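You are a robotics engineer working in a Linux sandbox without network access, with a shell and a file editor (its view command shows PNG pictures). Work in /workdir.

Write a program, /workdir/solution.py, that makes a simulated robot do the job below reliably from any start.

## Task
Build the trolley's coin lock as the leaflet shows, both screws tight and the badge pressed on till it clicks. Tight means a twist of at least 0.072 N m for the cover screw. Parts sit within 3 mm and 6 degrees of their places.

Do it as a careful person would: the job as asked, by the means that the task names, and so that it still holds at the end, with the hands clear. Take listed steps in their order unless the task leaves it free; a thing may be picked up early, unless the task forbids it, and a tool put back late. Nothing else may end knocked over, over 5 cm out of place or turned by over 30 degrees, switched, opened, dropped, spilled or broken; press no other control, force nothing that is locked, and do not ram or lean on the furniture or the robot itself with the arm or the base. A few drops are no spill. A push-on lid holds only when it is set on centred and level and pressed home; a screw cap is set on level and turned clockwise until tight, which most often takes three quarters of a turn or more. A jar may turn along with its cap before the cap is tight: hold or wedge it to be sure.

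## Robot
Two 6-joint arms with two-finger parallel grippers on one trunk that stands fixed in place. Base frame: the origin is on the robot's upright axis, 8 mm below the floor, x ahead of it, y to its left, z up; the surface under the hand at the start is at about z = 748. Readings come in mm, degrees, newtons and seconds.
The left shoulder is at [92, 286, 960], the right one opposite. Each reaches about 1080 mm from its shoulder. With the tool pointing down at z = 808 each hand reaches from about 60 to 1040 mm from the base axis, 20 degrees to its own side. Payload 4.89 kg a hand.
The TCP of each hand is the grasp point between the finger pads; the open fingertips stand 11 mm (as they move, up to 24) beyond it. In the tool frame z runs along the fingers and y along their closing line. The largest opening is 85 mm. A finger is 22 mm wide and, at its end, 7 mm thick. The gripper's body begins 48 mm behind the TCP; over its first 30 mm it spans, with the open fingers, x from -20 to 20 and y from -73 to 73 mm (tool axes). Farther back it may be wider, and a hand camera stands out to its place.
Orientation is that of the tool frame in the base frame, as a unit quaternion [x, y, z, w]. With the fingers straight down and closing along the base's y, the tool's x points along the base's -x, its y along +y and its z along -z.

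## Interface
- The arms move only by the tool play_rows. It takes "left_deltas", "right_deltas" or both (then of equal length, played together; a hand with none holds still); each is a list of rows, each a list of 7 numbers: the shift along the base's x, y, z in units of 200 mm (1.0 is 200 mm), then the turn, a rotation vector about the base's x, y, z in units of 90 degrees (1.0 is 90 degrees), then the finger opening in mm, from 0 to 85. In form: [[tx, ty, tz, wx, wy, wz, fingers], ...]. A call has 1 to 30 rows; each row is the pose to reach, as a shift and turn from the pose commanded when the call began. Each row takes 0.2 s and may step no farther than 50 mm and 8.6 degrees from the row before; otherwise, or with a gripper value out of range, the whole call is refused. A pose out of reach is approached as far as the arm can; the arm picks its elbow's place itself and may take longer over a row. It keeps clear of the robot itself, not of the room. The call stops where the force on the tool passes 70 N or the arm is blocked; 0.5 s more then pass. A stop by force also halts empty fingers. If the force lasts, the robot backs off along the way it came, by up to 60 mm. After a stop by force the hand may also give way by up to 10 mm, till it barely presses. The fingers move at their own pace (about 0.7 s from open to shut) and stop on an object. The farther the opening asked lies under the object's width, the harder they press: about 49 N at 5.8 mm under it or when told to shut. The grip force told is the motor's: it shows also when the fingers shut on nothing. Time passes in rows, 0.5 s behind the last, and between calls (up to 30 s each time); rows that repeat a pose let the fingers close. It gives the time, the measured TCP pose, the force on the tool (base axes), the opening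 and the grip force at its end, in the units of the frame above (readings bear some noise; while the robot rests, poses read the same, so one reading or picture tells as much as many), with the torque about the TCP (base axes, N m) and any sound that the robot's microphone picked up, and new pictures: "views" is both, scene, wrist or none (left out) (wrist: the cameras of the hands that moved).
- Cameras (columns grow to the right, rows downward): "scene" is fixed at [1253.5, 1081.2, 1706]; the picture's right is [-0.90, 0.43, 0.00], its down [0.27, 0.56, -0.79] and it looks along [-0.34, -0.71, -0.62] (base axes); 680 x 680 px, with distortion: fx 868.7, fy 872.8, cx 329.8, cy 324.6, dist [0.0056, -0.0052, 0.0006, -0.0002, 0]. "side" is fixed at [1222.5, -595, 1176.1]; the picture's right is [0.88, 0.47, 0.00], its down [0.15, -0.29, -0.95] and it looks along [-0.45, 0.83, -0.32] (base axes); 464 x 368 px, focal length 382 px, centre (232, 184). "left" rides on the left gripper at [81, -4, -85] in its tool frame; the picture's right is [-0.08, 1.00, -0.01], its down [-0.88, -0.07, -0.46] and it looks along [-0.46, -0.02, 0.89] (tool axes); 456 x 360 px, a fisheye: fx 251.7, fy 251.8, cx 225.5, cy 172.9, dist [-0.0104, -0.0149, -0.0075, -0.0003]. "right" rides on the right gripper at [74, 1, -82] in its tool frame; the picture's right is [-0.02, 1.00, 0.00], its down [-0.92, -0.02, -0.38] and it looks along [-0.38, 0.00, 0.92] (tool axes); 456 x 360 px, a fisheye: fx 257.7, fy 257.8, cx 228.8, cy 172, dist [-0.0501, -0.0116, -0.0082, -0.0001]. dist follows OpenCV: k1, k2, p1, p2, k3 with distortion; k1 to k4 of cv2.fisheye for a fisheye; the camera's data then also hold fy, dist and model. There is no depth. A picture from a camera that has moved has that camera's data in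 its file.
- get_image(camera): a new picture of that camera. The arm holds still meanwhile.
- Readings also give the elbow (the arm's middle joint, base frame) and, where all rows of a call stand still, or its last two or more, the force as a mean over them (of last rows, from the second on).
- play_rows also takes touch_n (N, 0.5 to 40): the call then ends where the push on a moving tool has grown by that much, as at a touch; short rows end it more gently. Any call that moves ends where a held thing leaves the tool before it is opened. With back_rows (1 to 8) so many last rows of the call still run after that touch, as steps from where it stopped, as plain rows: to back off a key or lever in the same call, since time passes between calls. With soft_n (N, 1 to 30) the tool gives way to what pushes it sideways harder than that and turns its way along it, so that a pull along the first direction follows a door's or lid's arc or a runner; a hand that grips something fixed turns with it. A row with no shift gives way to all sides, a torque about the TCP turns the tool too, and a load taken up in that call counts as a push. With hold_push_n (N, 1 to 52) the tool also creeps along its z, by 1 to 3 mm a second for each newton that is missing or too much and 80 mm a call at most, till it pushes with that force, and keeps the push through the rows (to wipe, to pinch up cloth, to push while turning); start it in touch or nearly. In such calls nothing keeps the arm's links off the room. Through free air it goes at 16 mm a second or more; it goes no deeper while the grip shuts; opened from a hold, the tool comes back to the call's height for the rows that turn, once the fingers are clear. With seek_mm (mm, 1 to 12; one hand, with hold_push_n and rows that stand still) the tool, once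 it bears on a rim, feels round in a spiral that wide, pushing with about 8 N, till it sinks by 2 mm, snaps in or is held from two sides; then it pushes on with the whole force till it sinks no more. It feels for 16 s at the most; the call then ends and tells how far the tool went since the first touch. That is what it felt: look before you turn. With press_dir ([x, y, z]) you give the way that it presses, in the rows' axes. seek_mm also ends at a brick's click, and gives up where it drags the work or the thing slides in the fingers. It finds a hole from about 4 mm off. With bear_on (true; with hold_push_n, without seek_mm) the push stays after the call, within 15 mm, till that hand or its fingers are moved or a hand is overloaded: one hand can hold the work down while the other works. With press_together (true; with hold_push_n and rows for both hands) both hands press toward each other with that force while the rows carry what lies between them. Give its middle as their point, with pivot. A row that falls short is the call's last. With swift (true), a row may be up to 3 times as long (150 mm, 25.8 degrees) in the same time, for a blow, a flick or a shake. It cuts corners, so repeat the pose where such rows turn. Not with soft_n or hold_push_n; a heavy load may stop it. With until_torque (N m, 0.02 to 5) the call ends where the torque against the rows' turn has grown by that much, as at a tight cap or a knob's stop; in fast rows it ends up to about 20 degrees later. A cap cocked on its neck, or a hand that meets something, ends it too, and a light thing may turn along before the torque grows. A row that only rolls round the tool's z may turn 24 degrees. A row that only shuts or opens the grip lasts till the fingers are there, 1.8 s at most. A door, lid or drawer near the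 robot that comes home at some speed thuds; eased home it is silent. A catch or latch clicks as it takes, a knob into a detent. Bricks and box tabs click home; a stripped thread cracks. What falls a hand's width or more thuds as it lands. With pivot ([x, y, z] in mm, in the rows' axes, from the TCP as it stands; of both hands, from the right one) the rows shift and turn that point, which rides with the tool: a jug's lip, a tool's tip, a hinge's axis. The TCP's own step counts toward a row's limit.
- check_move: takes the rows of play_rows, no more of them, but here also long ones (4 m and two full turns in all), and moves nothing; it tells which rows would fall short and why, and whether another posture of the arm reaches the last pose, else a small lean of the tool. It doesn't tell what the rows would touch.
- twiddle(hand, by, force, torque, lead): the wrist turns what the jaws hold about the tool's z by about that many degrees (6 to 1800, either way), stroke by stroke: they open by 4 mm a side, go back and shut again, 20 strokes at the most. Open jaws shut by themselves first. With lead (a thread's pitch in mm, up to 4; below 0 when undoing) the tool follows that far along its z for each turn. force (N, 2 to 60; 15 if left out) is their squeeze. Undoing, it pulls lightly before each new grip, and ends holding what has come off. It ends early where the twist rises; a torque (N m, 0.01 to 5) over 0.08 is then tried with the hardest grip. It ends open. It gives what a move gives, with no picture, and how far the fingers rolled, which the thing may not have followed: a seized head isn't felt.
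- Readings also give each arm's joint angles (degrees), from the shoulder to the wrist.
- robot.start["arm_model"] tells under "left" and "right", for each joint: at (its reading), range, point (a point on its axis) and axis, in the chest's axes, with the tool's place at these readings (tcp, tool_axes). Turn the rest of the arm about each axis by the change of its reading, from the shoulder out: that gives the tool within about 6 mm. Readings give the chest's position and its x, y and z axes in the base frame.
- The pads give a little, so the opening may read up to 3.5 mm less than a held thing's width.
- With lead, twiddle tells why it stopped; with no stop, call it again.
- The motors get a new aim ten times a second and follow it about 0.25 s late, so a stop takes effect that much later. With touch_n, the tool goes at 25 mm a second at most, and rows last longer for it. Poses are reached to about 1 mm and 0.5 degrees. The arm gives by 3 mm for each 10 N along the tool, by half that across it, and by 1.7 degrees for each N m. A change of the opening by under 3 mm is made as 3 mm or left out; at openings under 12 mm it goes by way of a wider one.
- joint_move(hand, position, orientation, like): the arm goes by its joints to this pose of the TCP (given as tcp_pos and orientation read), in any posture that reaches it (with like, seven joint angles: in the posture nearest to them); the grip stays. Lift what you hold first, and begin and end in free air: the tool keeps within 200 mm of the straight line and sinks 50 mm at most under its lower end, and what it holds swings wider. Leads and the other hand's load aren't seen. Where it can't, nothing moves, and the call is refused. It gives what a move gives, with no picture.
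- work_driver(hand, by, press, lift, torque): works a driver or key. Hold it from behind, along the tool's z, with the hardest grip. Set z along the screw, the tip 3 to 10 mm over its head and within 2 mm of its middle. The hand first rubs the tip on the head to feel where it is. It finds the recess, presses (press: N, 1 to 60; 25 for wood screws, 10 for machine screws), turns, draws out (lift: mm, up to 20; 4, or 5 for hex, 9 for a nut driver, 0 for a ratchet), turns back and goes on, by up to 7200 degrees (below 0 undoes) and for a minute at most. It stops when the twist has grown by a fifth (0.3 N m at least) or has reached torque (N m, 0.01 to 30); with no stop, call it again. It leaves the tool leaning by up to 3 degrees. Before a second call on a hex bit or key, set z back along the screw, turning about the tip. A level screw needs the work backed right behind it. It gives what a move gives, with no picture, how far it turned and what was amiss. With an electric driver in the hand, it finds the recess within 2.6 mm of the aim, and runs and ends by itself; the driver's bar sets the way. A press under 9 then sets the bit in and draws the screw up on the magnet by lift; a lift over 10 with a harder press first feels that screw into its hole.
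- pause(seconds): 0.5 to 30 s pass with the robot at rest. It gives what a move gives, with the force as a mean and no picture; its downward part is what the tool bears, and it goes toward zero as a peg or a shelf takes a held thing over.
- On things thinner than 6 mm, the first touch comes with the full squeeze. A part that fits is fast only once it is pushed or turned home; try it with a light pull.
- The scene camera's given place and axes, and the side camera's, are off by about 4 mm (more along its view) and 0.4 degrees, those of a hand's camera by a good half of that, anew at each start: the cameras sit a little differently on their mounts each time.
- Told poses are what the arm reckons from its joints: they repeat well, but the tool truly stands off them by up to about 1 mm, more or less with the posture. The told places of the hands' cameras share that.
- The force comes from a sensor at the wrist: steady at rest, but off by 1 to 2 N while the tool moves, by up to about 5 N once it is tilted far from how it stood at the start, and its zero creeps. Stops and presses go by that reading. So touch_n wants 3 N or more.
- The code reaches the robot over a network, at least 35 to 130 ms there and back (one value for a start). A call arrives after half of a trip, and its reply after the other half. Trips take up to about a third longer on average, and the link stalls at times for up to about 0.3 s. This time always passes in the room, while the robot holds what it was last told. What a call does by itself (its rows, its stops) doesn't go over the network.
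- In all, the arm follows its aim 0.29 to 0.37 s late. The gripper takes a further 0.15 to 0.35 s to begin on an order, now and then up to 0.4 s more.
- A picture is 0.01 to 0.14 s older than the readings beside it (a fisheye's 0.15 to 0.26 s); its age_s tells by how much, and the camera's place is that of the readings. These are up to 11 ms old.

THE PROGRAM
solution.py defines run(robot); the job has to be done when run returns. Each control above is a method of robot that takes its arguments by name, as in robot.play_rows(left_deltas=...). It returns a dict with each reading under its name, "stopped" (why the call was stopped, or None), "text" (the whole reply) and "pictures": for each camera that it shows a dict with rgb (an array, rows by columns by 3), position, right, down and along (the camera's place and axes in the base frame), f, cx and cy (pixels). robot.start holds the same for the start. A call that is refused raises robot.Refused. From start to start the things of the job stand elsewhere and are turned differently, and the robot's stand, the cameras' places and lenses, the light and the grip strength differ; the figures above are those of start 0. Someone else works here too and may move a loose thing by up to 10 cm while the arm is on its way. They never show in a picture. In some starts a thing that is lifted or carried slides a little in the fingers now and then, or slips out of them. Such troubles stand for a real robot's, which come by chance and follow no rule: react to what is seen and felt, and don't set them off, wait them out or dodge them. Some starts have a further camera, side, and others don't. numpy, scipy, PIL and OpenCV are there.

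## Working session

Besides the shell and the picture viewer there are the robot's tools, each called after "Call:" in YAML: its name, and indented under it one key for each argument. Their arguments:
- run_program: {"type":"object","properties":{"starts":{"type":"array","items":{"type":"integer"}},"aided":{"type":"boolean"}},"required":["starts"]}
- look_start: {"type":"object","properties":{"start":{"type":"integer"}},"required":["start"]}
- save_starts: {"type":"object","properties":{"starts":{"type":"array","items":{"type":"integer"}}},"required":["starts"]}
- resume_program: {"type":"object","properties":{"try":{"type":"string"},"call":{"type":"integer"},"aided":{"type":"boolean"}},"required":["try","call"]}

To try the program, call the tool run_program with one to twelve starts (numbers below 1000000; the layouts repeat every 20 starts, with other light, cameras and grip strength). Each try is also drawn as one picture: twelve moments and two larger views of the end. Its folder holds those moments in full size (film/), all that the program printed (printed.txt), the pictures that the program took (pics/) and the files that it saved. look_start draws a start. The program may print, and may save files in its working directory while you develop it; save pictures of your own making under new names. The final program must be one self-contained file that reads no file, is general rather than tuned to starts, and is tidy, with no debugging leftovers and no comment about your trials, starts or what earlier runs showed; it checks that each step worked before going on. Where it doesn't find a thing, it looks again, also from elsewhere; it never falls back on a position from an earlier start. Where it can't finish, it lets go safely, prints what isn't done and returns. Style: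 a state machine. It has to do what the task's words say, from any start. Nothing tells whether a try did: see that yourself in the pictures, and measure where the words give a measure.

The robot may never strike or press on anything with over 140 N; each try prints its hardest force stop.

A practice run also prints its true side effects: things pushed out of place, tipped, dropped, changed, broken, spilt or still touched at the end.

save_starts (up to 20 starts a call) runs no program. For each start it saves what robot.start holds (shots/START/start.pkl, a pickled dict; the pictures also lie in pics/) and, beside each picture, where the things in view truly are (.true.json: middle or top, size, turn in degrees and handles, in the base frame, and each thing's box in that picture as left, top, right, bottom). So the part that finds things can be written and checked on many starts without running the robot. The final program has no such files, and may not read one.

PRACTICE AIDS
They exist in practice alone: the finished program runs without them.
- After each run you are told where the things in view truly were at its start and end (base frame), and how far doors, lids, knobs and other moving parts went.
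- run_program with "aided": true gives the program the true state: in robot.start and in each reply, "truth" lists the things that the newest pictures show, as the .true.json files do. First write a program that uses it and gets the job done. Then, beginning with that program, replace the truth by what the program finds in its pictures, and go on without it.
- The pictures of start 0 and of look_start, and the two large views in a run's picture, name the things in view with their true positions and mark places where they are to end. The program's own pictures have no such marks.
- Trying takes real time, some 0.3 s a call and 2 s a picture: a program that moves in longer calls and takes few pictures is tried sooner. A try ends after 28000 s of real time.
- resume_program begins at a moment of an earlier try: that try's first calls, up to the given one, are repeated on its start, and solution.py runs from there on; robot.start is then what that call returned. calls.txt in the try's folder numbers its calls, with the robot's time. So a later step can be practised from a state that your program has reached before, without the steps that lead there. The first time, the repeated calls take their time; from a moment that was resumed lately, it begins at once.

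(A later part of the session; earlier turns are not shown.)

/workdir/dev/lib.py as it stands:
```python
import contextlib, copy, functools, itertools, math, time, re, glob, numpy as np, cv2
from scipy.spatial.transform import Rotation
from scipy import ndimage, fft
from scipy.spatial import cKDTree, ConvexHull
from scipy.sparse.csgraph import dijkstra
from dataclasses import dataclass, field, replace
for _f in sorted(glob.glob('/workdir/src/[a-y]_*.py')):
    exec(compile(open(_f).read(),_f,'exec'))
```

```bash
cd /workdir && ls runs | tail -20; cat dev/tracer.py; cat dev/tr.py; cat tmp/sol_drop.py
```

```text
033_start76
034_start60
034_start83
034_start85
035_start100
035_start101
035_start102
035_start103
035_start104
035_start105
035_start106
035_start107
035_start108
035_start109
035_start110
035_start111
036_start112
036_start113
036_start114
036_start115
"""runs the production job with logging: trace.txt (detail), log.pkl (pictures), fits.pkl"""
import lib,pickle,os,time,traceback,builtins
from lib import *
np.set_printoptions(suppress=True,precision=1,linewidth=200)
F=None; LOG=[]; FITS=[]; N=[0]; LAST={}; T0=time.time()
def tr(*a): print(*a,file=F,flush=True)
def vb(show,*a): tr(('' if show else '.')+a[0],*a[1:])
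def f1(v): return '('+','.join(f'{x:.1f}'.replace('-0.0','0').replace('0.0','0') if abs(x)<.05 else f'{x:.1f}' for x in v)+')'
def d6(e): return f1(e[:3,3])+(f1(rotation_of(e)) if norm(rotation_of(e))>1 else '')
SKIP=r'(time_s|left_|right_|chest|taken|hardest press|stops so far|(left|right) joints allow|stopped in row.*as much as was asked|mean force|.*sank and bears again)'
JOB=None; WAT={}
def watch():
    h=JOB and JOB.hands
    if not h or not h.load or 'truth' not in LAST: WAT.clear(); return
    T=shift(*LAST[h.arm.hand+'_tcp_pos']); T[:3,:3]=Rotation.from_quat(LAST[h.arm.hand+'_orientation']).as_matrix(); k=h.load.kind
    c=[t for t in LAST['truth'] if t['name'] in(k.name,'electric cross '+k.name)]
    if not c: return
    t=min(c,key=lambda t:norm(t['centre']-T[:3,3])); p=carry(inverse(T),t['centre']); ti=t.get('tilt',0)
    if 'p' not in WAT: WAT.update(p=p,t=ti)
    elif norm(p-WAT['p'])>2.5: vb(3.5<norm(p-WAT['p'])<25,'  SLID',N[0],f1(p-WAT['p']),'tilt',WAT['t'],ti); WAT.update(p=p,t=ti)
class Rec:
    def __init__(s,r): s.r=r; s.start=r.start; s.Refused=r.Refused; LAST.update(r.start)
    def __getattr__(s,n):
        if n.startswith('__'): raise AttributeError(n)
        f=getattr(s.r,n)
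        def g(**k):
            N[0]+=1; r=f(**k); LAST.update(r)
            for l in r['text'].split('\n'):
                if not re.match(SKIP,l): vb(not re.match('turned|stopped: the twist|the (left|right) tool went|heard: (click|snap)$',l),'    >',l.split('; the commanded')[0][:330])
            watch()
            if n=='get_image':
                p=r['pictures'][k['camera']]; LOG.append(dict(tag=LAST.get('tag'),call=N[0],cam=k['camera'],pic=p,read={a:b for a,b in LAST.items() if a not in('pictures','arm_model','text')}))
            return r
        return g
def wrapm(cls,name,fn):
    old=getattr(cls,name); setattr(cls,name,functools.wraps(old)(lambda s,*a,**k:fn(old,s,*a,**k)))
_fit=lib.fit; SUP=[]
def fit2(shape,guess,views,spread,reaches=(4,3,2,1.5),blinds=(),pivot=None):
    r=_fit(shape,guess,views,spread,reaches,blinds,pivot)
    if len(reaches)>2: SUP.append(r)
    return r
lib.fit=fit2
def name(sh): return next((k for k,v in vars(lib).items() if v is sh),None)
def rec(sh,T,views,what): FITS.extend(dict(view=v.idx,cam=v.pose,shape=name(sh),pose=T,what=what) for v in views)
def tru(kind,T,frame):
    m=carry(T,kind.shape.middle); c=[t for t in LAST.get('truth',[]) if t['name']==kind.name or t['name']=='electric cross '+kind.name]
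    if kind is SCREWDRIVER: m=carry(T,[0,0,48.5]); c=[t for t in LAST.get('truth',[]) if t['name'].endswith('shaft')]
    if not c: return ''
    t=min(c,key=lambda t:norm(t['centre']-m)); return 'true'+f1((t['centre']-m)@frame[:3,:3])+f"y{wrap(t.get('yaw',0)-90-yaw_of(T),180):.0f}t{t.get('tilt')}"
def pl(old,s,poses,**k):
    r=old(s,poses,**k); e=inverse(s.aim)@s.tool
    if not k and (norm(e[:3,3])>1.4 or norm(rotation_of(e))>1): vb(norm(e[:3,3])>3 and LAST['tag'][:6]!='finish','  miss',N[0],d6(e),f1(s.reading('force')))
    return r
wrapm(Arm,'play',pl)
def look(old,s): v=old(s); v.idx=len(LOG)-1; return v
wrapm(Arm,'look',look)
def mh(old,s,views,*a):
    H=s.housing; r=old(s,views,*a); vb(SUP[-1][1]<.5 or norm((H-s.housing)[:3,3])>1.6,f'  #{views[-1].idx} housing {SUP[-1][1]:.2f}',d6(inverse(H)@s.housing)); rec(HOUSING,s.housing,views,'housing'); return r
wrapm(Bench,'measure_housing',mh)
def cf(old,s,part,views,*a):
    P=part.pose; r=old(s,part,views,*a)
    if part is JOB.part or not r: (not r or SUP[-1][1]<.55) and tr(f'  #{views[-1].idx} confirm {part.kind.name} {SUP[-1][1]:.2f}','' if r else 'GONE',d6(inverse(P)@SUP[-1][0])); rec(part.kind.shape,SUP[-1][0],views[-1:],'confirm')
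    return r
wrapm(Bench,'confirm',cf)
def se(old,s,views,*a):
    u=[p for p in s.loose() if not p.known]; r=old(s,views,*a); vb(len(u)<8 or not all(p.known for p in u),'  search',*[f'{p.kind.name.split()[-1]}'+(f'{p.middle[:2].round().astype(int)}{yaw_of(p.pose):.0f}/{tilt_of(p.pose):.0f}' if p.known else ' MISSING') for p in u])
    for p in u:
        if p.known: rec(p.kind.shape,p.pose,views[-1:],'search')
    return r
wrapm(Bench,'search',se)
def ml(old,s,view):
    P=inverse(s.way.grasp); k=s.load.kind; old(s,view); pt=s.way.hold.point
    fr=level(*view.tool[:3,3],math.degrees(math.atan2(-view.tool[0,1],view.tool[1,1]))); G=inverse(fr)@view.tool@P; T,su=SUP[-1]; ch=not np.allclose(P,s.in_hand) and k is not SCREWDRIVER
    vb(ch or su<.45,f'  #{view.idx} load {su:.2f}','CH' if ch else '',f1(carry(T,pt)-carry(G,pt))+f1(rotation_of(T@inverse(G))),tru(k,view.tool@s.in_hand,fr)); rec(k.shape,view.tool@s.in_hand,[view],'load')
wrapm(Hands,'measure_load',ml)
def tk(old,s,part,way,*a):
    try: return old(s,part,way,*a)
    finally: vb(way.cost>60 or not s.load or abs(s.arm.width-way.hold.width)>1.2,f'  take {way.arm.hand} cost {way.cost:.0f}',way.arm.linkage.stance(way.start@way.grasp).round().astype(int),way.hold.point,f'w {s.arm.width:.1f}/{way.hold.width} F {s.arm.reading("finger_force")} closer {s.bench.closer}')
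wrapm(Hands,'take',tk)
def dg(old,s,part,way):
    tr('  drag',way.arm.hand,round(way.cost),way.opening,way.arm.linkage.stance(way.start@way.grasp).round().astype(int),f1((way.goal-way.start)[:2,3])); return old(s,part,way)
wrapm(Hands,'drag',dg)
def lo(old,s,goal,*a,**k):
    r=old(s,goal,*a,**k); LAST['goal']=goal; LAST['n']=N[0]; vb(r>6.5 or r<-1.9,'  lower',f1((s.arm.tool-goal)[:3,3]),'F',f1(s.arm.reading('force'))); return r
wrapm(Hands,'lower',lo)
def rl(old,s,*a,**k):
    if 'goal' in LAST and N[0]>LAST['n']: e=inverse(LAST['goal'])@s.arm.tool; vb(norm(e[:3,3])>2.8 or norm(s.arm.reading('force')[:2])>6,'  release',f1((s.arm.tool-LAST['goal'])[:3,3]),'F',f1(s.arm.reading('force')))
    return old(s,*a,**k)
wrapm(Hands,'release',rl)
def ru(old,s,part,views,m):
    r=sorted(old(s,part,views,m),key=lambda e:-e[1]); k=part.kind
    tr('  rummage',[v.idx for v in views],*[f'{me:.2f}@{carry(T,k.shape.middle).round().astype(int)}/{tilt_of(T):.0f}' for T,me in r[:3]],tru(k,r[0][0],np.eye(4)) if r else ''); r and rec(k.shape,r[0][0],views,'search'); return r
wrapm(Bench,'rummage',ru)
def si(old,s,part,goal,views):
    k=len(SUP); r=old(s,part,goal,views); e=inverse(goal)@part.pose
    vb(not r or norm(e[:3,3])>1.7 or norm(rotation_of(e))>2.5 or SUP[k][1]<.55,f'  #{views[-1].idx} sits {r}',*[f'{su:.2f}' for _,su in SUP[k:]],d6(e),tru(part.kind,goal,s.housing)); rec(part.kind.shape,part.pose,views,'inspect'); return r
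wrapm(Bench,'sits',si)
DROP={}; DS={}
def br(old,s,goal,*a):
    k=s.load.kind.name.split()[-1]; rng=DS.setdefault('rng',np.random.default_rng(int(abs(s.bench.housing[0,3])*1000)))
    DS['armed']=id(s.load) not in DS and rng.random()<DROP.get(k,0); DS[id(s.load)]=1
    return old(s,goal,*a)
wrapm(Hands,'bring',br)
def dp(old,s,poses,**k):
    if not DS.get('armed'): return old(s,poses,**k)
    DS['armed']=False; n=int(DS['rng'].integers(1,min(len(poses),25))); chunk=(list(poses)+[poses[-1]]*5)[:n+4]; back=inverse(s.aim)
    s.call('play_rows',**{s.hand+'_deltas':[np.r_[(p[:3,3]-s.aim[:3,3])/200,rotation_of(p@back)/90,s.opening if i<n else min(85,max(13,s.width+6))].tolist() for i,p in enumerate(chunk)]})
    s.call('pause',seconds=2); s.aim=s.tool; B=JOB.bench; kind=JOB.hands.load.kind
    c=[t for t in LAST.get('truth',[]) if t['name']==kind.name and not any(p.known and norm(p.middle-t['centre'])<4 for p in B.parts)]
    tr('  DROPPED at',f1(carry(inverse(B.housing),s.tool[:3,3]).round()),*[f"-> {carry(inverse(B.housing),t['centre']).round()} t{t.get('tilt')}" for t in c]); WAT.clear()
    raise Slipped('forced')
wrapm(Arm,'play',dp)
class P(pickle.Pickler):
    def persistent_id(s,o):
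        if isinstance(o,Rec): return 'robot'
        if isinstance(o,(Kind,Shape)): return name(o)
        if isinstance(o,dict) and 'time_s' in o: return 'readings'
def state(old,s,*a):
    n=old.__name__; k=s.steps[0][0].name if s.steps else ''; LAST['tag']=f'{n} {k}'
    if n not in('next_step','go_on'): tr(f'@{n} {k.split()[-1] if k else k} {N[0]}')
    if n in('go_on','plan'):
        with open(f'state{N[0]}.pkl','wb') as f: P(f).dump((s,n))
    part=s.part; seat=s.steps[0][1] if s.steps else None
    try: return old(s,*a)
    except Exception as e: vb(str(e)!='forced','  TROUBLE',str(e)[:110],*([] if isinstance(e,(Trouble,Hopeless)) else [traceback.format_exc()[-600:]])); raise
import inspect as _i
for n,f in list(vars(Job).items()):
    if _i.isfunction(f) and n not in('__init__','run') and not n.startswith('_'): wrapm(Job,n,state)
def main(robot,resume=None,body=None):
    global F,JOB
    F=open('trace.txt','w'); R=Rec(robot)
    try:
        if resume:
            rd=dict(robot.start)
            class U(pickle.Unpickler):
                def persistent_load(s,k): return R if k=='robot' else rd if k=='readings' else getattr(lib,k)
            JOB,n=U(open(resume,'rb')).load(); JOB.survey=getattr(JOB,n); N[0]=int(re.findall(r'state(\d+)',resume)[0])
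        else: JOB=Job(R)
        body(JOB) if body else JOB.run()
    finally:
        pickle.dump(LOG,open('log.pkl','wb')); pickle.dump(FITS,open('fits.pkl','wb')); tr(f'END calls {N[0]} pics {len(LOG)} t {LAST["time_s"]:.0f} real {time.time()-T0:.0f}')
"tr.py RUN.. : the notable lines of traces (-v: all, optional from-call to-call)"
import sys,glob
v='-v' in sys.argv; A=[a for a in sys.argv[1:] if a!='-v']; lo,hi=(list(map(int,A[1:]))+[9999])[:2] if A[1:] else (0,9999)
for f in sorted(glob.glob(f'/workdir/runs/{A[0]}*/trace.txt')):
    print('=====',f.split('/')[-2]); head=''; n=lo
    for l in open(f):
        if l[0]=='@': head=l.strip(); n=int(l.split()[-1])
        elif (v or l[0]!='.') and lo<=n<=hi: print(head,l.strip('. \n').replace('tool went since the first touch','').replace('(0,0,','(,')); head=' '
import sys; sys.path.insert(0,'/workdir/dev')
import tracer
tracer.DROP=dict(anchor=.4,slide=.4,buffer=.5,pawl=.4,plate=.7,drawer=.6,cover=.6,screw=.6,badge=.8)
def run(robot): tracer.main(robot)
```

```bash
cd /workdir && python dev/tr.py 036_start112 | cut -c1-220 | head -80
```

```text
===== 036_start112
@approach anchor 38 #18 confirm chain anchor 0.51  (0.3,-0.4,0)
  #18 confirm chain anchor 0.54  (-0.2,0.3,0)
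@set_down anchor 49 > heard: thud
  DROPPED at (-112.0,211.0,202.0) -> [-249.  363.  -52.] t90
@seek_part anchor 51 rummage [19, 20, 21] 0.43@[510 426 745]/90 0.43@[510 427 745]/90 0.36@[509 426 745]/1 true(0.3,-0.9,0.7)y85t90
  rummage [22, 23, 24] 0.00@[889 258 765]/101 0.00@[869 328 763]/98 0.00@[876 306 749]/12 true(-378.5,167.4,-19.0)y-45t90
  rummage [25, 26, 27]
  rummage [28, 29, 30] 0.00@[799 205 758]/93 0.00@[801 206 757]/92 0.00@[770  37 806]/13 true(-288.7,219.9,-12.0)y-31t90
  rummage [31, 32, 33] 0.00@[877 203 775]/92 0.00@[872 290 754]/177 0.00@[856 276 781]/97 true(-366.9,222.4,-28.7)y-42t90
@approach anchor 85 #37 confirm chain anchor 0.52  (-0.2,0,0.2)
  take left cost 160 [ 508  422  763 -123   15  -10] (-12, 0, 8.4) w 36.0/36 F 31.3 closer 0
@approach anchor 104 take left cost 93 [560 303 762 148 -26 -41] (-12, 0, 8.4) w 36.0/36 F 31.3 closer 0
@set_down anchor 115 #42 load 0.36  (0,-0.1,-0.4)(0.5,5.9,-1.9) true(0.1,-0.4,0.2)y0t180
@seat buffer 175 DROPPED at (-24.0,22.0,73.0) -> [-24.  21.   3.] t0
@seek_part buffer 177 rummage [56, 57, 58] 0.58@[764 105 800]/7 0.32@[761 138 742]/90 0.30@[830 -28 750]/11 true(-0.3,-0.6,1.1)y-64t0
  rummage [59, 60, 61] 0.58@[764 104 802]/7 0.33@[845 235 752]/1 0.31@[741 -57 749]/88 true(0.1,0.5,-0.8)y25t0
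@seat plate 285 DROPPED at (0,-221.0,34.0) -> [   9. -315.  -55.] t0
@seek_part plate 287 rummage [86, 87, 88] 0.88@[ 827 -227  743]/1 0.53@[ 827 -227  743]/148 0.51@[ 827 -227  743]/150 true(0.2,-1.0,-0.3)y0t0
@approach drawer 316 miss 326 (-2.6,-1.1,-2.3) (0.8,-0.5,3.7)
  miss 327 (-2.6,-1.1,-2.4) (1.2,0.5,-1.3)
  take right cost 195 [1006  -94  769   46   34  -34] (5, 0, 11.5) w 74.5/28 F 0.1 closer 0
  TROUBLE the coin drawer wasn't gripped
@approach drawer 334 take right cost 148 [993 -99 765  43  33 -35] (-8, 0, 10) w 55.3/28 F 0.1 closer 0
  TROUBLE the coin drawer wasn't gripped
@approach drawer 349 take right cost 148 [993 -98 765  44  33 -34] (-8, 0, 10) w 55.3/28 F 0.1 closer 0
  TROUBLE the coin drawer wasn't gripped
@approach drawer 363 take right cost 147 [993 -97 765  45  34 -34] (-8, 0, 10) w 55.3/28 F 0.1 closer 0
  TROUBLE the coin drawer wasn't gripped
@approach drawer 377 take right cost 144 [993 -96 765  46  35 -33] (-8, 0, 10) w 55.3/28 F 0.1 closer 0
  TROUBLE the coin drawer wasn't gripped
@approach drawer 391 take right cost 135 [ 993  -95  764 -133   35  -33] (-8, 0, 10) w 55.3/28 F 0.0 closer 0
  TROUBLE the coin drawer wasn't gripped
@approach drawer 406 take right cost 138 [ 992  -93  765 -132   36  -32] (-8, 0, 10) w 54.9/28 F 0.2 closer 0
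  TROUBLE the coin drawer wasn't gripped
@approach drawer 420 take right cost 138 [ 992  -91  765 -131   36  -32] (-8, 0, 10) w 55.3/28 F 0.1 closer 0
  TROUBLE the coin drawer wasn't gripped
@approach drawer 434 take right cost 137 [ 992  -90  765 -131   36  -31] (-8, 0, 10) w 55.3/28 F 0.0 closer 0
  TROUBLE the coin drawer wasn't gripped
@approach drawer 448 take right cost 137 [ 992  -89  765 -130   37  -31] (-8, 0, 10) w 55.3/28 F 0.2 closer 0
  TROUBLE the coin drawer wasn't gripped
@approach drawer 462 take right cost 137 [ 992  -88  765 -129   38  -30] (-8, 0, 10) w 54.9/28 F 0.0 closer 0
  TROUBLE the coin drawer wasn't gripped
@finish drawer 471 END calls 474 pics 139 t 1021 real 1022
```

```bash
cd /workdir && cat src/e_things.py src/b_shapes.py
```

```text
# ---------------------------------------------------------------------------
# The things of the job. A part's frame is the one it has in the lock:
# x toward the drawer, z up, with the origin on its underside.
# ---------------------------------------------------------------------------

SIDES = (1, -1)
FLOOR_HEIGHT = 60.0
POCKET_DEPTH = 5.0


def rounded_square(half, radius):
    angles = np.radians([90 * k + a for k in range(4) for a in np.linspace(1, 89, 5)])
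    ring = np.stack([np.cos(angles), np.sin(angles)], 1)
    return np.sign(ring) * (half - radius) + radius * ring


HOUSING = Shape(
    [solid(oblong(0, 0, 124.8, 66.8), -12.8, 0)]
    + [solid(box(x0, x1, side * y, side * 33.4), 0, 3.5)
       for side in SIDES for x0, x1, y in ((-62.4, 62.4, 29.4), (-62.4, -58.4, 7), (58.4, 62.4, 17))]
    + [solid(disc(-2, side * 12.5, 4), 0, 14) for side in SIDES]
    + [hollow(oblong(17, side * 20, 5.1, 5.1), -9, 0) for side in SIDES]
    + [hollow(oblong(*pocket), -POCKET_DEPTH, 0) for pocket in (
        (-44, 0, 12.8, 16.8), (-12, 0, 36.8, 10.8), (33, 0, 36.8, 18.8), (-24, 21.2, 8.6, 8.6), (-24, -21.2, 8.6, 8.6))])
HANDLE = [((-14, -82, -44), (14, 82, -16)), ((-22, -24, -48), (22, 24, -12)),
          *[((-x, side * 81, -60), (x, side * 114, z)) for side in SIDES for x, z in ((20, -11), (42, -55))]]
ANCHOR = Shape([solid(oblong(0, 0, 12, 16), 0, 15), solid(box(-19.7, -5, -3.75, 3.75), 6.5, 10),
                solid(disc(-24, 0, 12.7), 7.4, 9.4), hollow(disc(-24, 0, 8), 7.4, 9.4)],
               tint=(-0.27, 0.35), vivid=True, bevel=0.7, spacing=1)
SLIDE = Shape([solid(oblong(0, 0, 36, 10), 0, 15)], [(oblong(x, 0, 2, 7.7), 15) for x in (-8, 8)], bevel=1.2, spacing=1)
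BUFFER = Shape([solid(disc(0, 0, 8), 0, 16)], tint=(0.62, 0.26), vivid=True, bevel=1.5, spacing=1)
PAWL = Shape([solid(disc(0, 0, 12), 0, 10.4), solid([[0, -3.7], [0, 3.7], [-27, 3], [-30, 0], [-27, -3]], 0, 10.4),
              hollow(disc(0, 0, 4.6), 0, 10.4)], tint=(0.47, 0.45), vivid=True, bevel=0.3, spacing=1)
PLATE = Shape([solid(box(-30, -5.7, -15.4, 15.4), 0, 1.4), solid(oblong(0, 0, 11.4, 35.4), 0, 1.4),
               solid(box(-26, -2, -1, 1), 1.4, 9.5)] + [hollow(disc(0, side * 12.5, 5.6), 0, 1.4) for side in SIDES],
              spacing=1)
DRAWER = Shape([solid(oblong(0, 0, 36, 18), 0, 5), solid(box(-19.5, 41.1, -13.9, 13.9), 5, 14.6),
                hollow(disc(26.1, 0, 24.5, 36), 12.5, 14.6)], tint=(0.61, 0.04), vivid=True)
COVER = Shape([solid(oblong(0, 0, 116, 58), 0, 24), solid(oblong(-26, 0, 31.2, 41.3), 24, 27),
               hollow(oblong(-26, 0, 24.7, 34.6), 24, 27), hollow(box(50, 58, -15.7, 15.7), 0, 10.4)]
              + [hollow(disc(17, side * 20, 5.9), 0, 24) for side in SIDES], tint=(-0.38, -0.33), vivid=True)
SCREW = Shape([solid(disc(0, 0, 4.9), 1.5, 30), solid(disc(0, 0, 9), 30, 33)], bevel=0.7, spacing=1)
ARROW = np.array([[-8, -1.4], [0.4, -1.4], [0.4, -4.7], [8.6, 0], [0.4, 4.7], [0.4, 1.4], [-8, 1.4]]) + [0, 8.3]
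BADGE = Shape([solid(oblong(0, 0, 24, 34), 0, 11)], [(disc(0, -5.8, 15.4), 11), (disc(0, -5.8, 11.5), 11), (ARROW, 11)],
              tint=(0.41, 0.48), vivid=True, bevel=0.7, spacing=1)
STRIP = Shape([solid(box(-15, 15, -20, 63), 0, 17), solid(box(-15, 15, 63, 155), 0, 7.8)]
              + [hollow(oblong(0, y, size, size), 3, 17) for y, size in ((0, 5.5), (45, 5.5), (90, 9.4), (135, 9.4))])
CROSS = np.concatenate([np.array([[5.2, -1.3], [5.2, 1.3], [1.3, 1.3]]) @ turn(z=-90 * k)[:2, :2] for k in range(4)])
DRIVER = Shape([solid(rounded_square(20.4, 5), 116, 217.5), solid(disc(0, 0, 5), 4, 116)], [(CROSS, 220.7)],
               tint=(0.68, 0.03))
PAD = Shape([solid(np.r_[rounded_square(10.85, 4)[:10] - [0, 10.85], [[-10.85, -37], [10.85, -37]]], -3.25, 3.25)])
CARTON_TOPS = [Shape([solid(oblong(0, 0, length, width), -1, 0)], [(oblong(0, 0, length, 48), 0)], spacing=5, cell=2)
               for length in (188, 200, 212) for width in (143, 156)]
LEAFLET_SLOPE = turn(y=60)


def leaflet_shape(width):
    return Shape([solid(box(-0.707 * width, 0, -width / 2, width / 2), -1, 0)], spacing=6, cell=2)
# ---------------------------------------------------------------------------
# Shapes: upright prisms that are added or cut away, and their edges
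# ---------------------------------------------------------------------------


def box(x0, x1, y0, y1):
    x0, x1, y0, y1 = min(x0, x1), max(x0, x1), min(y0, y1), max(y0, y1)
    return np.array([[x0, y0], [x1, y0], [x1, y1], [x0, y1]], float)


def oblong(x, y, length, width):
    return box(x - length / 2, x + length / 2, y - width / 2, y + width / 2)


def disc(x, y, diameter, corners=24):
    angles = np.arange(corners) * 2 * np.pi / corners
    return np.stack([np.cos(angles), np.sin(angles)], 1) * diameter / 2 + [x, y]


def around(*radii):
    """The origin, and points in rings about it."""
    return np.concatenate([[(0, 0)], *(disc(0, 0, 2 * radius, 4 + 6 * ring) for ring, radius in enumerate(radii))])


def solid(outline, low, high):
    return np.asarray(outline, float), low, high, True


def hollow(outline, low, high):
    return np.asarray(outline, float), low, high, False


def outline_edges(outline, z):
    ring = np.c_[outline, np.full(len(outline), z)]
    return np.stack([ring, np.roll(ring, -1, 0)], 1)


def side_normals(outline):
    sides = np.roll(outline, -1, 0) - outline
    return unit(np.c_[sides[:, 1], -sides[:, 0], np.zeros(len(sides))])


def wireframe(prisms, marks):
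    """All edges as pairs of ends, with the normals of the two faces that meet there."""
    ends, faces = [], []
    for outline, low, high, _ in prisms:
        sides = side_normals(outline)
        up = np.tile([0.0, 0.0, 1.0], (len(outline), 1))
        bottom, top = outline_edges(outline, low), outline_edges(outline, high)
        ends += [bottom, top, np.stack([bottom[:, 0], top[:, 0]], 1)]
        faces += [np.stack(pair, 1) for pair in ((sides, -up), (sides, up), (np.roll(sides, 1, 0), sides))]
    for outline, z in marks:
        ends.append(outline_edges(np.asarray(outline, float), z))
        faces.append(np.tile([0.0, 0.0, 1.0], (len(outline), 2, 1)))
    return np.concatenate(ends), np.concatenate(faces)


class Shape:
    """A rigid thing made of convex upright prisms; marks are outlines printed on a top face.

    tint is its colour on the colour wheel, with grey in the middle and pure red at (1, 0);
    a vivid shape has it all over. bevel is the radius to which its edges are rounded.
    """

    def __init__(self, prisms, marks=(), tint=(0.03, 0.06), vivid=False, bevel=0.0, spacing=1.5, cell=0.25):
        self.prisms, self.tint, self.vivid, self.bevel, self.cell = prisms, np.array(tint, float), vivid, bevel, cell
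        self.corners = np.concatenate([outline_edges(o, z)[:, 0] for o, *zs, adds in prisms if adds for z in zs])
        self.low, self.high = self.corners.min(0), self.corners.max(0)
        self.middle, self.radius = (self.low + self.high) / 2, norm(self.high - self.low) / 2
        self._map_heights()
        self._sample_edges(*wireframe(prisms, marks), spacing)

    @staticmethod
    def _within(outline, points):
        normals = side_normals(outline)[:, :2]
        return (points[..., :2] @ normals.T <= (outline * normals).sum(1)).all(-1)

    def _map_heights(self):
        spans = [np.arange(self.low[i] - self.cell / 2, self.high[i] + self.cell, self.cell) for i in (0, 1)]
        grid = np.stack(np.meshgrid(*spans, indexing="ij"), -1)
        self.floor, self.roof = np.full(grid.shape[:2], 1e6), np.full(grid.shape[:2], -1e6)
        for outline, low, high, adds in self.prisms:
            here = self._within(outline, grid)
            if adds:
                self.floor[here] = np.minimum(self.floor[here], low)
                self.roof[here] = np.maximum(self.roof[here], high)
            else:
                from_above, from_below = here & (self.roof <= high), here & (self.floor >= low)
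                self.roof[from_above] = np.minimum(self.roof[from_above], low)
                self.floor[from_below] = np.maximum(self.floor[from_below], high)
        inner = ndimage.distance_transform_edt(self.roof > self.floor) * self.cell > 2
        columns = np.dstack([grid, self.floor, self.roof])[inner]
        x, y, low, high = columns[np.linspace(0, len(columns) - 1, 60).astype(int)].T
        self.core = np.stack([x, y, low + (high - low) * np.resize([0.9, 0.75, 0.6], 60)], 1)

    def _holds_exactly(self, points):
        inside = np.zeros(points.shape[:-1], bool)
        for outline, low, high, adds in self.prisms:
            inside[self._within(outline, points) & (points[..., 2] > low) & (points[..., 2] < high)] = adds
        return inside

    def _sample_edges(self, ends, faces, spacing):
        """Keeps the stretches of the wireframe that are true creases, limbs of round faces, or print."""
        counts = np.maximum(1, np.round(norm(ends[:, 1] - ends[:, 0]) / spacing)).astype(int)
        edge = np.repeat(np.arange(len(ends)), counts)
        part = np.concatenate([(np.arange(n) + 0.5) / n for n in counts])[:, None]
        points = ends[edge, 0] * (1 - part) + ends[edge, 1] * part
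        first, second = faces[edge, 0], faces[edge, 1]
        bend = (first * second).sum(1)
        printed, smooth = bend > 0.9999, (bend > 0.8) & (bend <= 0.9999)
        probes = np.stack([unit(a * first + b * second) for a in (1, -1) for b in (1, -1)], 1)
        filled = self._holds_exactly(points[:, None] + 0.05 * probes)
        keep = printed | np.where(smooth, filled[:, 0] != filled[:, 3], filled.sum(1) % 2 == 1)
        outward = np.where(printed[:, None], first, unit((probes * ~filled[..., None]).sum(1)))
        self.edge, self.part, self.points = edge[keep], part[keep], points[keep]
        self.rounded = ((filled.sum(1) == 1) & (bend < 0.5))[keep]
        self.tangents = unit(ends[:, 1] - ends[:, 0])[self.edge]
        self.faces, self.smooth, self.printed, self.outward = faces[self.edge], smooth[keep], printed[keep], outward[keep]

    def resting(self, up):
        """The pose in which the shape lies on the plane z = 0 with a direction of its own pointing up."""
        x, y, z = unit(up)
        pose = turn(*unit([y + 1e-9, -x]) * math.degrees(math.acos(z)))
        return shift(z=-carry(pose, self.corners)[:, 2].min()) @ pose

    def holds(self, points):
        """Which points, given in the shape's own frame, lie in its material."""
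        cells = np.floor((points[..., :2] - self.low[:2]) / self.cell).astype(int) + 1
        i, j = (np.clip(cells[..., k], 0, self.roof.shape[k] - 1) for k in (0, 1))
        return (points[..., 2] > self.floor[i, j]) & (points[..., 2] < self.roof[i, j])

    def hides(self, points, eye):
        """Which points the shape hides from an eye; all in the shape's own frame."""
        rays = unit(eye - points) + 1e-9
        near, far = (self.low - points) / rays, (self.high - points) / rays
        enter = np.maximum(np.minimum(near, far).max(1), 0)
        leave = np.minimum(np.maximum(near, far).min(1), norm(eye - points))
        hidden = leave > enter
        steps = enter[hidden, None] + (leave - enter)[hidden, None] * np.linspace(0.02, 0.99, 32) ** 1.5
        hidden[hidden] = self.holds(points[hidden, None] + steps[..., None] * rays[hidden, None]).any(1)
        return hidden

    def seen_from(self, eye):
        """The indices of the edge points that show from an eye in the shape's own frame."""
        facing = np.einsum("nki,ni->nk", self.faces, eye - self.points)
        shown = np.flatnonzero(~self.smooth | (facing[:, 0] * facing[:, 1] < 0))
        return shown[~self.hides(self.points[shown] + 1.2 * self.cell * self.outward[shown], eye)]

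    def as_seen(self, index, eye):
        """Where these edge points show from an eye, once the edges are rounded."""
        points, outward = self.points[index], self.outward[index]
        limb = unit(np.cross(self.tangents[index], eye - points))
        lean = (limb * outward).sum(1, keepdims=True)
        normals = np.where(np.abs(lean) > math.sqrt(0.5), np.sign(lean) * limb, outward)
        return points + self.bevel * self.rounded[index, None] * (normals - math.sqrt(2) * outward)
```

```bash
cd /workdir && cat src/d_view.py src/d_vsearch.py; cat dev/show.py
```

```text
# ---------------------------------------------------------------------------
# Pictures, and fitting a shape's edges to them
# ---------------------------------------------------------------------------


class View:
    """One picture with its camera. blinds are the crates that may stand before the lens."""

    def __init__(self, picture, correction=np.eye(4), blinds=()):
        self.rgb = np.asarray(picture["rgb"], np.uint8)
        self.told = shift(*picture["position"])
        left, _, right = np.linalg.svd(np.array([picture[axis] for axis in ("right", "down", "along")], float).T)
        self.told[:3, :3] = left @ right
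        self.pose = self.told @ correction
        self.focal = np.array([picture["f"], picture.get("fy", picture["f"])], float)
        self.centre = np.array([picture["cx"], picture["cy"]], float)
        self.fisheye = picture.get("model") == "fisheye"
        self.dist = np.r_[picture.get("dist", []), np.zeros(5)][:5]
        self.blinds = list(blinds)
        smooth = cv2.GaussianBlur(self.rgb.astype(np.float32), (0, 0), 0.5)
        self.slopes = [cv2.Scharr(smooth, -1, *order) / 32 for order in ((1, 0), (0, 1))]

    @property
    def eye(self):
        return self.pose[:3, 3]

    def within(self, frame):
        """The same picture, with its camera given in another frame."""
        other = copy.copy(self)
        other.pose, other.blinds = inverse(frame) @ self.pose, [(into @ frame, half) for into, half in self.blinds]
        return other

    def project(self, points, pose=None):
        local = carry(inverse(self.pose if pose is None else pose), points)
        k = self.dist
        if self.fisheye:
            radius = np.maximum(np.hypot(local[..., 0], local[..., 1]), 1e-9)
            angle = np.minimum(np.arctan2(radius, local[..., 2]), 1.3)
            square = angle * angle
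            bent = angle * (1 + square * (k[0] + square * (k[1] + square * (k[2] + square * k[3]))))
            return local[..., :2] * (bent / radius)[..., None] * self.focal + self.centre
        depth = np.maximum(local[..., 2], 1e-6)
        x, y = np.clip(local[..., 0] / depth, -1.2, 1.2), np.clip(local[..., 1] / depth, -1.2, 1.2)
        square = x * x + y * y
        gain = 1 + square * (k[0] + square * (k[1] + square * k[4]))
        bent = [x * gain + 2 * k[2] * x * y + k[3] * (square + 2 * x * x),
                y * gain + 2 * k[3] * x * y + k[2] * (square + 2 * y * y)]
        return np.stack(bent, -1) * self.focal + self.centre

    def covers(self, pixels, margin=3):
        """Which pixels lie in the picture and, for a fisheye, in its lit circle."""
        size = np.array(self.rgb.shape[1::-1])
        inside = ((pixels > margin) & (pixels < size - 1 - margin)).all(-1)
        return inside & (norm(pixels - self.centre) < 0.51 * size[0] - margin) if self.fisheye else inside

    def sees(self, points, blinds=()):
        """Which points lie in the picture with nothing known in front of them."""
        seen = self.covers(self.project(points))
        seen[seen] = ~hidden_by([*self.blinds, *blinds], self.eye, points[seen])
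        return seen

    def colours(self, points):
        return sample(self.rgb, self.project(points)).astype(np.float32)


def hidden_by(crates, eyes, points):
    """Which lines of sight pass through a crate."""
    hidden = np.zeros(np.broadcast(eyes, points).shape[:-1], bool)
    for into, half in crates:
        eye = carry(into, eyes)
        rays = carry(into, points) - eye + 1e-9
        near, far = (-half - eye) / rays, (half - eye) / rays
        hidden |= np.maximum(np.minimum(near, far).max(-1), 0) < np.minimum(np.maximum(near, far).min(-1), 1)
    return hidden


def sample(image, pixels, way=cv2.INTER_LINEAR):
    flat = np.asarray(pixels, np.float32).reshape(-1, 2)
    rows = np.concatenate([flat, np.zeros((512 - len(flat) % 512, 2), np.float32)]).reshape(-1, 512, 2)
    values = cv2.remap(image, rows, None, way, borderMode=cv2.BORDER_REPLICATE)
    return values.reshape(-1, *image.shape[2:])[:len(flat)].reshape(*np.shape(pixels)[:-1], *image.shape[2:])


def tones(colours):
    """Colours as their tint, a point on the colour wheel, and the logarithm of their brightness."""
    brightness = colours.max(-1, keepdims=True) + 5.0
    return np.concatenate([colours @ [[1, 0], [-0.5, 0.866], [-0.5, -0.866]] / brightness, np.log(brightness)], -1)


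def resemblance(shape, colours):
    """How well colours go with a shape's own, also where a gleam or a blur pales it, from 0 to 1."""
    tints = tones(colours)[..., :2]
    depth = np.clip(tints @ shape.tint / (shape.tint @ shape.tint), 0.65, 1.2)
    return 1 / (1 + (norm(tints - depth[..., None] * shape.tint) / 0.23) ** 6)


class EdgeMatch:
    """Where a picture shows an edge next to each visible edge point of a shape."""

    def __init__(self, view, shape, pose, reach, blinds=()):
        eye = carry(inverse(pose), view.eye)
        index = shape.seen_from(eye)
        self.index = index[view.sees(carry(pose, shape.points[index]), blinds)]
        self.view, self.points = view, shape.as_seen(self.index, eye)
        pixels = view.project(carry(pose, self.points))
        along = view.project(carry(pose, self.points + 0.1 * shape.tangents[self.index])) - pixels
        scale = view.focal[0] / norm(carry(pose, shape.middle) - view.eye)
        length = np.minimum(norm(along) / (0.1 * scale), 1.0)
        along = unit(along)
        self.normals = np.stack([-along[:, 1], along[:, 0]], 1)

        steps = np.arange(-reach - 0.5, reach + 0.6, 0.5)
        line = pixels[:, None] + steps[:, None] * self.normals[:, None]
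        patch = line[None] + np.array([-1.0, 0.0, 1.0])[:, None, None, None] * along[:, None]
        dx, dy = (sample(slope, patch, cv2.INTER_CUBIC).mean(0) for slope in view.slopes)
        across = norm(dx * self.normals[:, None, :1] + dy * self.normals[:, None, 1:])
        lengthwise = norm(dx * along[:, None, :1] + dy * along[:, None, 1:])
        inner = across[:, 1:-1]
        peaks = (inner >= across[:, :-2]) & (inner > across[:, 2:]) & (inner > 1.5 * lengthwise[:, 1:-1])
        if shape.vivid:
            peaks = peaks * self._backed(shape, pose, line[:, 1:-1])
        appeal = peaks * inner / (inner + 12) * np.exp(-0.5 * (steps[1:-1] / (0.8 * reach)) ** 2)
        rows, best = np.arange(len(pixels)), appeal.argmax(1)
        before, top, after = (across[rows, best + k] for k in range(3))
        offset = steps[best + 1] + 0.25 * (before - after) / np.minimum(before - 2 * top + after, -1e-6)
        self.found = pixels + np.clip(offset, -reach - 1, reach + 1)[:, None] * self.normals
        self.strength = peaks[rows, best] * top**4 / (top**4 + 4.0**4)
        self.share = length * np.where(self._crowded(pixels, along), 0.25, 1.0)

    def _backed(self, shape, pose, line):
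        """How far the shape's own colour shows on the inner side of each place at which an edge is sought."""
        outer, inner = (self.view.project(carry(pose, self.points + side * shape.outward[self.index])) for side in (1, -1))
        inward = np.sign(((inner - outer) * self.normals).sum(1, keepdims=True)) * self.normals
        return np.maximum(shape.printed[self.index, None], resemblance(shape, sample(self.view.rgb, line + 2 * inward[:, None])))

    def _crowded(self, pixels, along):
        """Points whose edge blurs into a neighbouring parallel one."""
        crowded = np.zeros(len(pixels), bool)
        a, b = cKDTree(pixels).query_pairs(3.2, output_type="ndarray").T
        apart = np.abs(((pixels[a] - pixels[b]) * self.normals[a]).sum(1))
        close = (np.abs((along[a] * along[b]).sum(1)) > 0.98) & (apart > 0.5) & (apart < 2.6)
        crowded[a[close]] = crowded[b[close]] = True
        return crowded

    def errors(self, pose, camera=None):
        return ((self.view.project(carry(pose, self.points), camera) - self.found) * self.normals).sum(1)


def settle(errors_at, values, spread, weights, scale):
    """Robust least squares on pixel errors, with the values held near zero by their spread."""
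    errors = errors_at(values)
    slopes = np.stack([(errors_at(values + step) - errors) / 0.01 for step in 0.01 * np.eye(len(values))], 1)
    stiffness, change = 1 / np.square(spread), np.zeros(len(values))
    for _ in range(5):
        trust = weights / (1 + ((errors + slopes @ change) / scale) ** 2) ** 2
        change = -np.linalg.solve((slopes.T * trust) @ slopes + np.diag(stiffness),
                                  slopes.T @ (trust * errors) + stiffness * values)
    return values + change


def nudged(pose, values, centre=(0, 0, 0)):
    """The pose shifted along, and turned about, the base's axes through a point of its own."""
    about = shift(*carry(pose, centre))
    return shift(*values[:3]) @ about @ turn(*values[3:6]) @ inverse(about) @ pose


def support_of(matches, errors):
    """The share of the expected edges that the pictures show where they should be."""
    share = np.concatenate([match.share for match in matches])
    strength = np.concatenate([match.strength for match in matches])
    return float((share * strength * np.exp(-0.5 * (errors / 0.8) ** 2)).sum() / (share.sum() + 2))


def fit(shape, guess, views, spread, reaches=(4, 3, 2, 1.5), blinds=(), pivot=None):
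    """Moves a guessed pose onto the edges in the views. Returns the pose and its support (0 to 1).

    spread tells how freely it shifts along the base's axes and turns about them, through its pivot or middle.
    """
    values, pose_at = np.zeros(6), functools.partial(nudged, guess, centre=shape.middle if pivot is None else pivot)

    def errors_at(trial):
        pose = pose_at(trial)
        return np.concatenate([match.errors(pose) for match in matches])

    for reach in reaches:
        matches = [EdgeMatch(view, shape, pose_at(values), reach, blinds) for view in views]
        weights = np.concatenate([match.share * match.strength for match in matches])
        values = settle(errors_at, values, np.asarray(spread, float), weights, 0.7 * reach)
    return pose_at(values), support_of(matches, errors_at(values))


def best_fit(shape, guesses, views, spread, blinds=(), pivot=None):
    """Fits from the most promising of several guesses."""
    rough = [fit(shape, guess, views, spread, (5, 3), blinds, pivot) for guess in guesses]
    return fit(shape, max(rough, key=lambda result: result[1])[0], views, spread, blinds=blinds, pivot=pivot)
# ---------------------------------------------------------------------------
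# Searching pictures for a shape
# ---------------------------------------------------------------------------

ON_TABLE = (3, 3, 0.01, 0.01, 0.01, 5)
CUBE_RIM = np.concatenate([np.linspace(a, b, 10) for a, b in outline_edges(box(-1, 1, -1, 1), 1)])
CUBE_FACES = np.array([np.roll(CUBE_RIM * side, axis, 1) for axis in range(3) for side in (1, -1)])


def open_pixels(view, crates):
    """Which pixels of a view show neither its own gripper nor one of the crates."""
    mask = view.covers(np.indices(view.rgb.shape[1::-1]).T).astype(np.uint8, order="C")
    for into, half in [*view.blinds, *crates]:
        for face in view.project(carry(inverse(into), CUBE_FACES * half)):
            cv2.fillPoly(mask, [np.round(face).astype(np.int32)], 0)
    return cv2.erode(mask, np.ones((3, 3)))


def nearest_views(views, points, crates=(), count=3):
    """The views that show most of the points, from closest by."""
    merits = [view.sees(points, crates).mean() ** 2 / norm(view.eye - points.mean(0)) for view in views]
    return [views[i] for i in np.argsort(merits)[::-1][:count] if merits[i] > 0.55 * max(merits)]


def likeness(shape, pose, views, crates=()):
    """How well the colour at a pose goes with the shape's own, from 0 to 1."""
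    points = carry(pose, shape.core)
    colours = np.concatenate([view.colours(points[view.sees(points, crates)]) for view in views] + [np.zeros((0, 3))])
    return resemblance(shape, np.median(colours, 0)) if len(colours) else 0.0


class Sweep:
    """The level edges that some views show over a patch of the table, leaving out what the crates cover."""

    def __init__(self, views, middle, half, cell, crates=()):
        self.views, self.cell, self.crates, self.spectra = views, cell, crates, {}
        counts = [fft.next_fast_len(int(2 * h / cell)) for h in np.broadcast_to(half, 2)]
        self.grid = (np.moveaxis(np.indices(counts), 0, -1) - np.divide(counts, 2)) * cell + middle[:2]
        self.tensors = []
        for view in views:
            dx, dy = view.slopes
            tensor = np.stack([dx * dx, dx * dy, dy * dy], -1).sum(2)
            tensor /= tensor[..., :1] + tensor[..., 2:] + 50
            self.tensors.append(np.dstack([tensor, np.ones_like(dx[..., 0])]) * open_pixels(view, crates)[..., None])

    def spectrum(self, z):
        """The Fourier transform of the edges at a height, each given by twice the angle of its normal."""
        if z not in self.spectra:
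            edges, weights = 0, 0.05
            for view, tensor in zip(self.views, self.tensors):
                pixels = view.project(np.insert(self.grid, 2, z, -1)).astype(np.float32)
                (xu, yu), (xv, yv) = (np.moveaxis(slope, -1, 0) for slope in np.gradient(pixels, axis=(0, 1)))
                xx, xy, yy, shown = np.moveaxis(cv2.remap(tensor, pixels, None, cv2.INTER_LINEAR), -1, 0)
                x, y, weight = xu + 1j * xv, yu + 1j * yv, np.abs(xu * yv - xv * yu)
                doubled = xx * x * x + 2 * xy * x * y + yy * y * y
                edges, weights = edges + doubled * (weight * (xx + yy) / (np.abs(doubled) + 1e-6)), weights + weight * shown
            self.spectra[z] = fft.fft2(edges / weights)
        return self.spectra[z]

    def guesses(self, shape, rest, yaws, count):
        """Scored poses at which the shape's upper edges show; rest gives its height and the face that it lies on."""
        eyes = carry(inverse(rest), [(x, y, 5000) for x, y in [(20, 30), *disc(0, 0, 3000, 5)]])
        above, *around = [shape.seen_from(eye) for eye in eyes]
        index = np.union1d(above[shape.smooth[above]], functools.reduce(np.intersect1d, around))
        index = index[np.abs(shape.tangents[index] @ rest[2, :3]) < 0.3]
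        rest = shift(*-carry(rest, shape.middle)[:2]) @ rest
        points, tangents = carry(rest, shape.points[index]), shape.tangents[index] @ rest[:2, :3].T @ [1, 1j]
        heights = np.round(points[:, 2] / (2 * self.cell)) * 2 * self.cell
        best, best_yaw = np.zeros((2, *self.grid.shape[:2]))
        for yaw in np.arange(*yaws, min(12, 150 * self.cell / shape.radius)):
            cells, product = np.round(carry(turn(z=yaw), points)[:, :2] / self.cell).astype(int), 0
            for z in np.unique(heights):
                stamp = np.zeros(best.shape, np.complex64)
                np.add.at(stamp, tuple(cells[heights == z].T), -(tangents[heights == z] * 1j ** (yaw / 90)) ** 2)
                product = product + self.spectrum(z) * fft.fft2(stamp).conj()
            scores = fft.ifft2(product).real / len(points)
            best, best_yaw = np.maximum(best, scores), np.where(scores > best, yaw, best_yaw)
        peaks = sorted(zip(*np.nonzero((best == ndimage.maximum_filter(best, 7)) & (best > 0.1))), key=lambda at: -best[at])
        return [(level(*self.grid[at], 0, best_yaw[at]) @ rest, best[at]) for at in peaks[:count]]

    def find(self, shape, rest, yaws=(0, 360), spread=ON_TABLE, count=4):
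        """Fitted poses of the shape with their merits (0 to 1), the best first."""
        hopes, found = [], []
        for pose, score in self.guesses(shape, rest, yaws, 10 * count):
            views = nearest_views(self.views, carry(pose, shape.core), self.crates)
            hopes.append((score * likeness(shape, pose, views, self.crates), pose, views))
        for hope, pose, views in sorted(hopes, key=lambda entry: -entry[0])[:count]:
            if hope > 0.05:
                turned = [nudged(pose, (0, 0, 0, 0, 0, yaw), shape.middle) for yaw in np.arange(0, yaws[1] - yaws[0], 90)]
                pose, support = best_fit(shape, turned, views, spread, self.crates)
                if gaps_to(self.crates, carry(pose, shape.core)[None], 0)[0] > 0:
                    found.append((pose, support * likeness(shape, pose, views, self.crates)))
        return sorted(found, key=lambda entry: -entry[1])
"show.py run idx[:half] ... -> tmp/a.png ; idx alone = overlay of fits, idxf = full picture"
import sys; sys.path.insert(0,'/workdir/dev')
from world import *
import lib
d=sorted(glob.glob(f'/workdir/runs/*{sys.argv[1]}'))[-1]; L=pickle.load(open(d+'/log.pkl','rb')); FI=pickle.load(open(d+'/fits.pkl','rb')); ims=[]; px=330
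for a in sys.argv[2:]:
    m=re.match(r'(\d+)([fhn]?):?(\d*)',a); i=int(m[1]); v=viewof(L[i]); fs=[f for f in FI if f['view']==i]
    v.rgb=(255*(v.rgb/255.)**.7).astype(np.uint8)
    if m[2]=='f' or not fs: im=cv2.resize(v.rgb,(px,px*v.rgb.shape[0]//v.rgb.shape[1]),interpolation=cv2.INTER_AREA)
    else:
        f=[f for f in fs if (f['what']=='housing')==(m[2]=='h')] or fs; f=f[-1]; v.pose=f['cam']; sh=getattr(lib,f['shape'])
        im=overlay(v,[] if m[2]=='n' else [(sh,f['pose'])],carry(f['pose'],sh.middle),float(m[3] or sh.radius*1.3+6),px=px)
    im=np.ascontiguousarray(im); cv2.putText(im,a,(3,14),0,.5,(255,255,0),1); ims.append(im)
save('/workdir/tmp/a.png',grid(ims,min(4,len(ims))))
```

```bash
cd /workdir && python dev/tr.py 036_start112 -v 30 150 | cut -c1-200; python dev/show.py 036_start112 17 18 17n 18n 42 42n 46 46n
```

```text
===== 036_start112
@approach anchor 38 #18 confirm chain anchor 0.51  (0.3,-0.4,0)
  #18 confirm chain anchor 0.54  (-0.2,0.3,0)
  take left cost 53 [797 465 766 181   0  18] (-12, 0, 8.4) w 36.4/36 F 31.1 closer 0
@set_down anchor 49 > heard: thud
  SLID 50 (-103.7,-82.8,278.9) tilt 0 90
  DROPPED at (-112.0,211.0,202.0) -> [-249.  363.  -52.] t90
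  TROUBLE forced
@seek_part anchor 51 rummage [19, 20, 21] 0.43@[510 426 745]/90 0.43@[510 427 745]/90 0.36@[509 426 745]/1 true(0.3,-0.9,0.7)y85t90
  rummage [22, 23, 24] 0.00@[889 258 765]/101 0.00@[869 328 763]/98 0.00@[876 306 749]/12 true(-378.5,167.4,-19.0)y-45t90
  rummage [25, 26, 27]
  rummage [28, 29, 30] 0.00@[799 205 758]/93 0.00@[801 206 757]/92 0.00@[770  37 806]/13 true(-288.7,219.9,-12.0)y-31t90
  rummage [31, 32, 33] 0.00@[877 203 775]/92 0.00@[872 290 754]/177 0.00@[856 276 781]/97 true(-366.9,222.4,-28.7)y-42t90
@recheck anchor 81 #35 housing 0.72 (0,-0.1,0.2)
@approach anchor 85 #37 confirm chain anchor 0.52  (-0.2,0,0.2)
  miss 95 (-0.4,0.1,-2.3) (-0.4,0.6,4.9)
  take left cost 160 [ 508  422  763 -123   15  -10] (-12, 0, 8.4) w 36.0/36 F 31.3 closer 0
@set_down anchor 96 #38 load 0.54  (0.1,-0.1,0.4)(-0.2,2.4,0.3) true(-0.1,0.4,0.6)y66t90
  lower (0.3,-0.7,-0.3) F (-0.3,0.8,0.1)
@approach anchor 104 miss 114 (1.0,1.1,-1.4) (-0.6,-0.7,5.7)
  take left cost 93 [560 303 762 148 -26 -41] (-12, 0, 8.4) w 36.0/36 F 31.3 closer 0
@set_down anchor 115 #42 load 0.36  (0,-0.1,-0.4)(0.5,5.9,-1.9) true(0.1,-0.4,0.2)y0t180
  lower (0.2,-0.4,-0.5) F (-0.8,1.2,0)
@approach anchor 123 take left cost 0 [ 573  305  769 -133    0    0] (0, 0, 11.5) w 16.1/16 F 21.9 closer 0
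@seat anchor 134 #46 load 0.52  (0.1,-0.1,-0.3)(0,-0.7,-0.8) true(0.2,0,0.5)y0t180
  #46 housing 0.80 (0.5,0.5,0)
  lower (0.1,-0.2,0) F (-0.5,0,2.9)
@inspect anchor 140 #48 housing 0.76 (-0.3,0,0)
  #48 sits True 0.67 (,0) true(0.2,-0.2,0.6)y-0t180
@approach slide 143 take right cost 15 [ 921 -159  770   35    5   -7] (-7, 0, 11.5) w 10.1/10 F 20.7 closer 0
```

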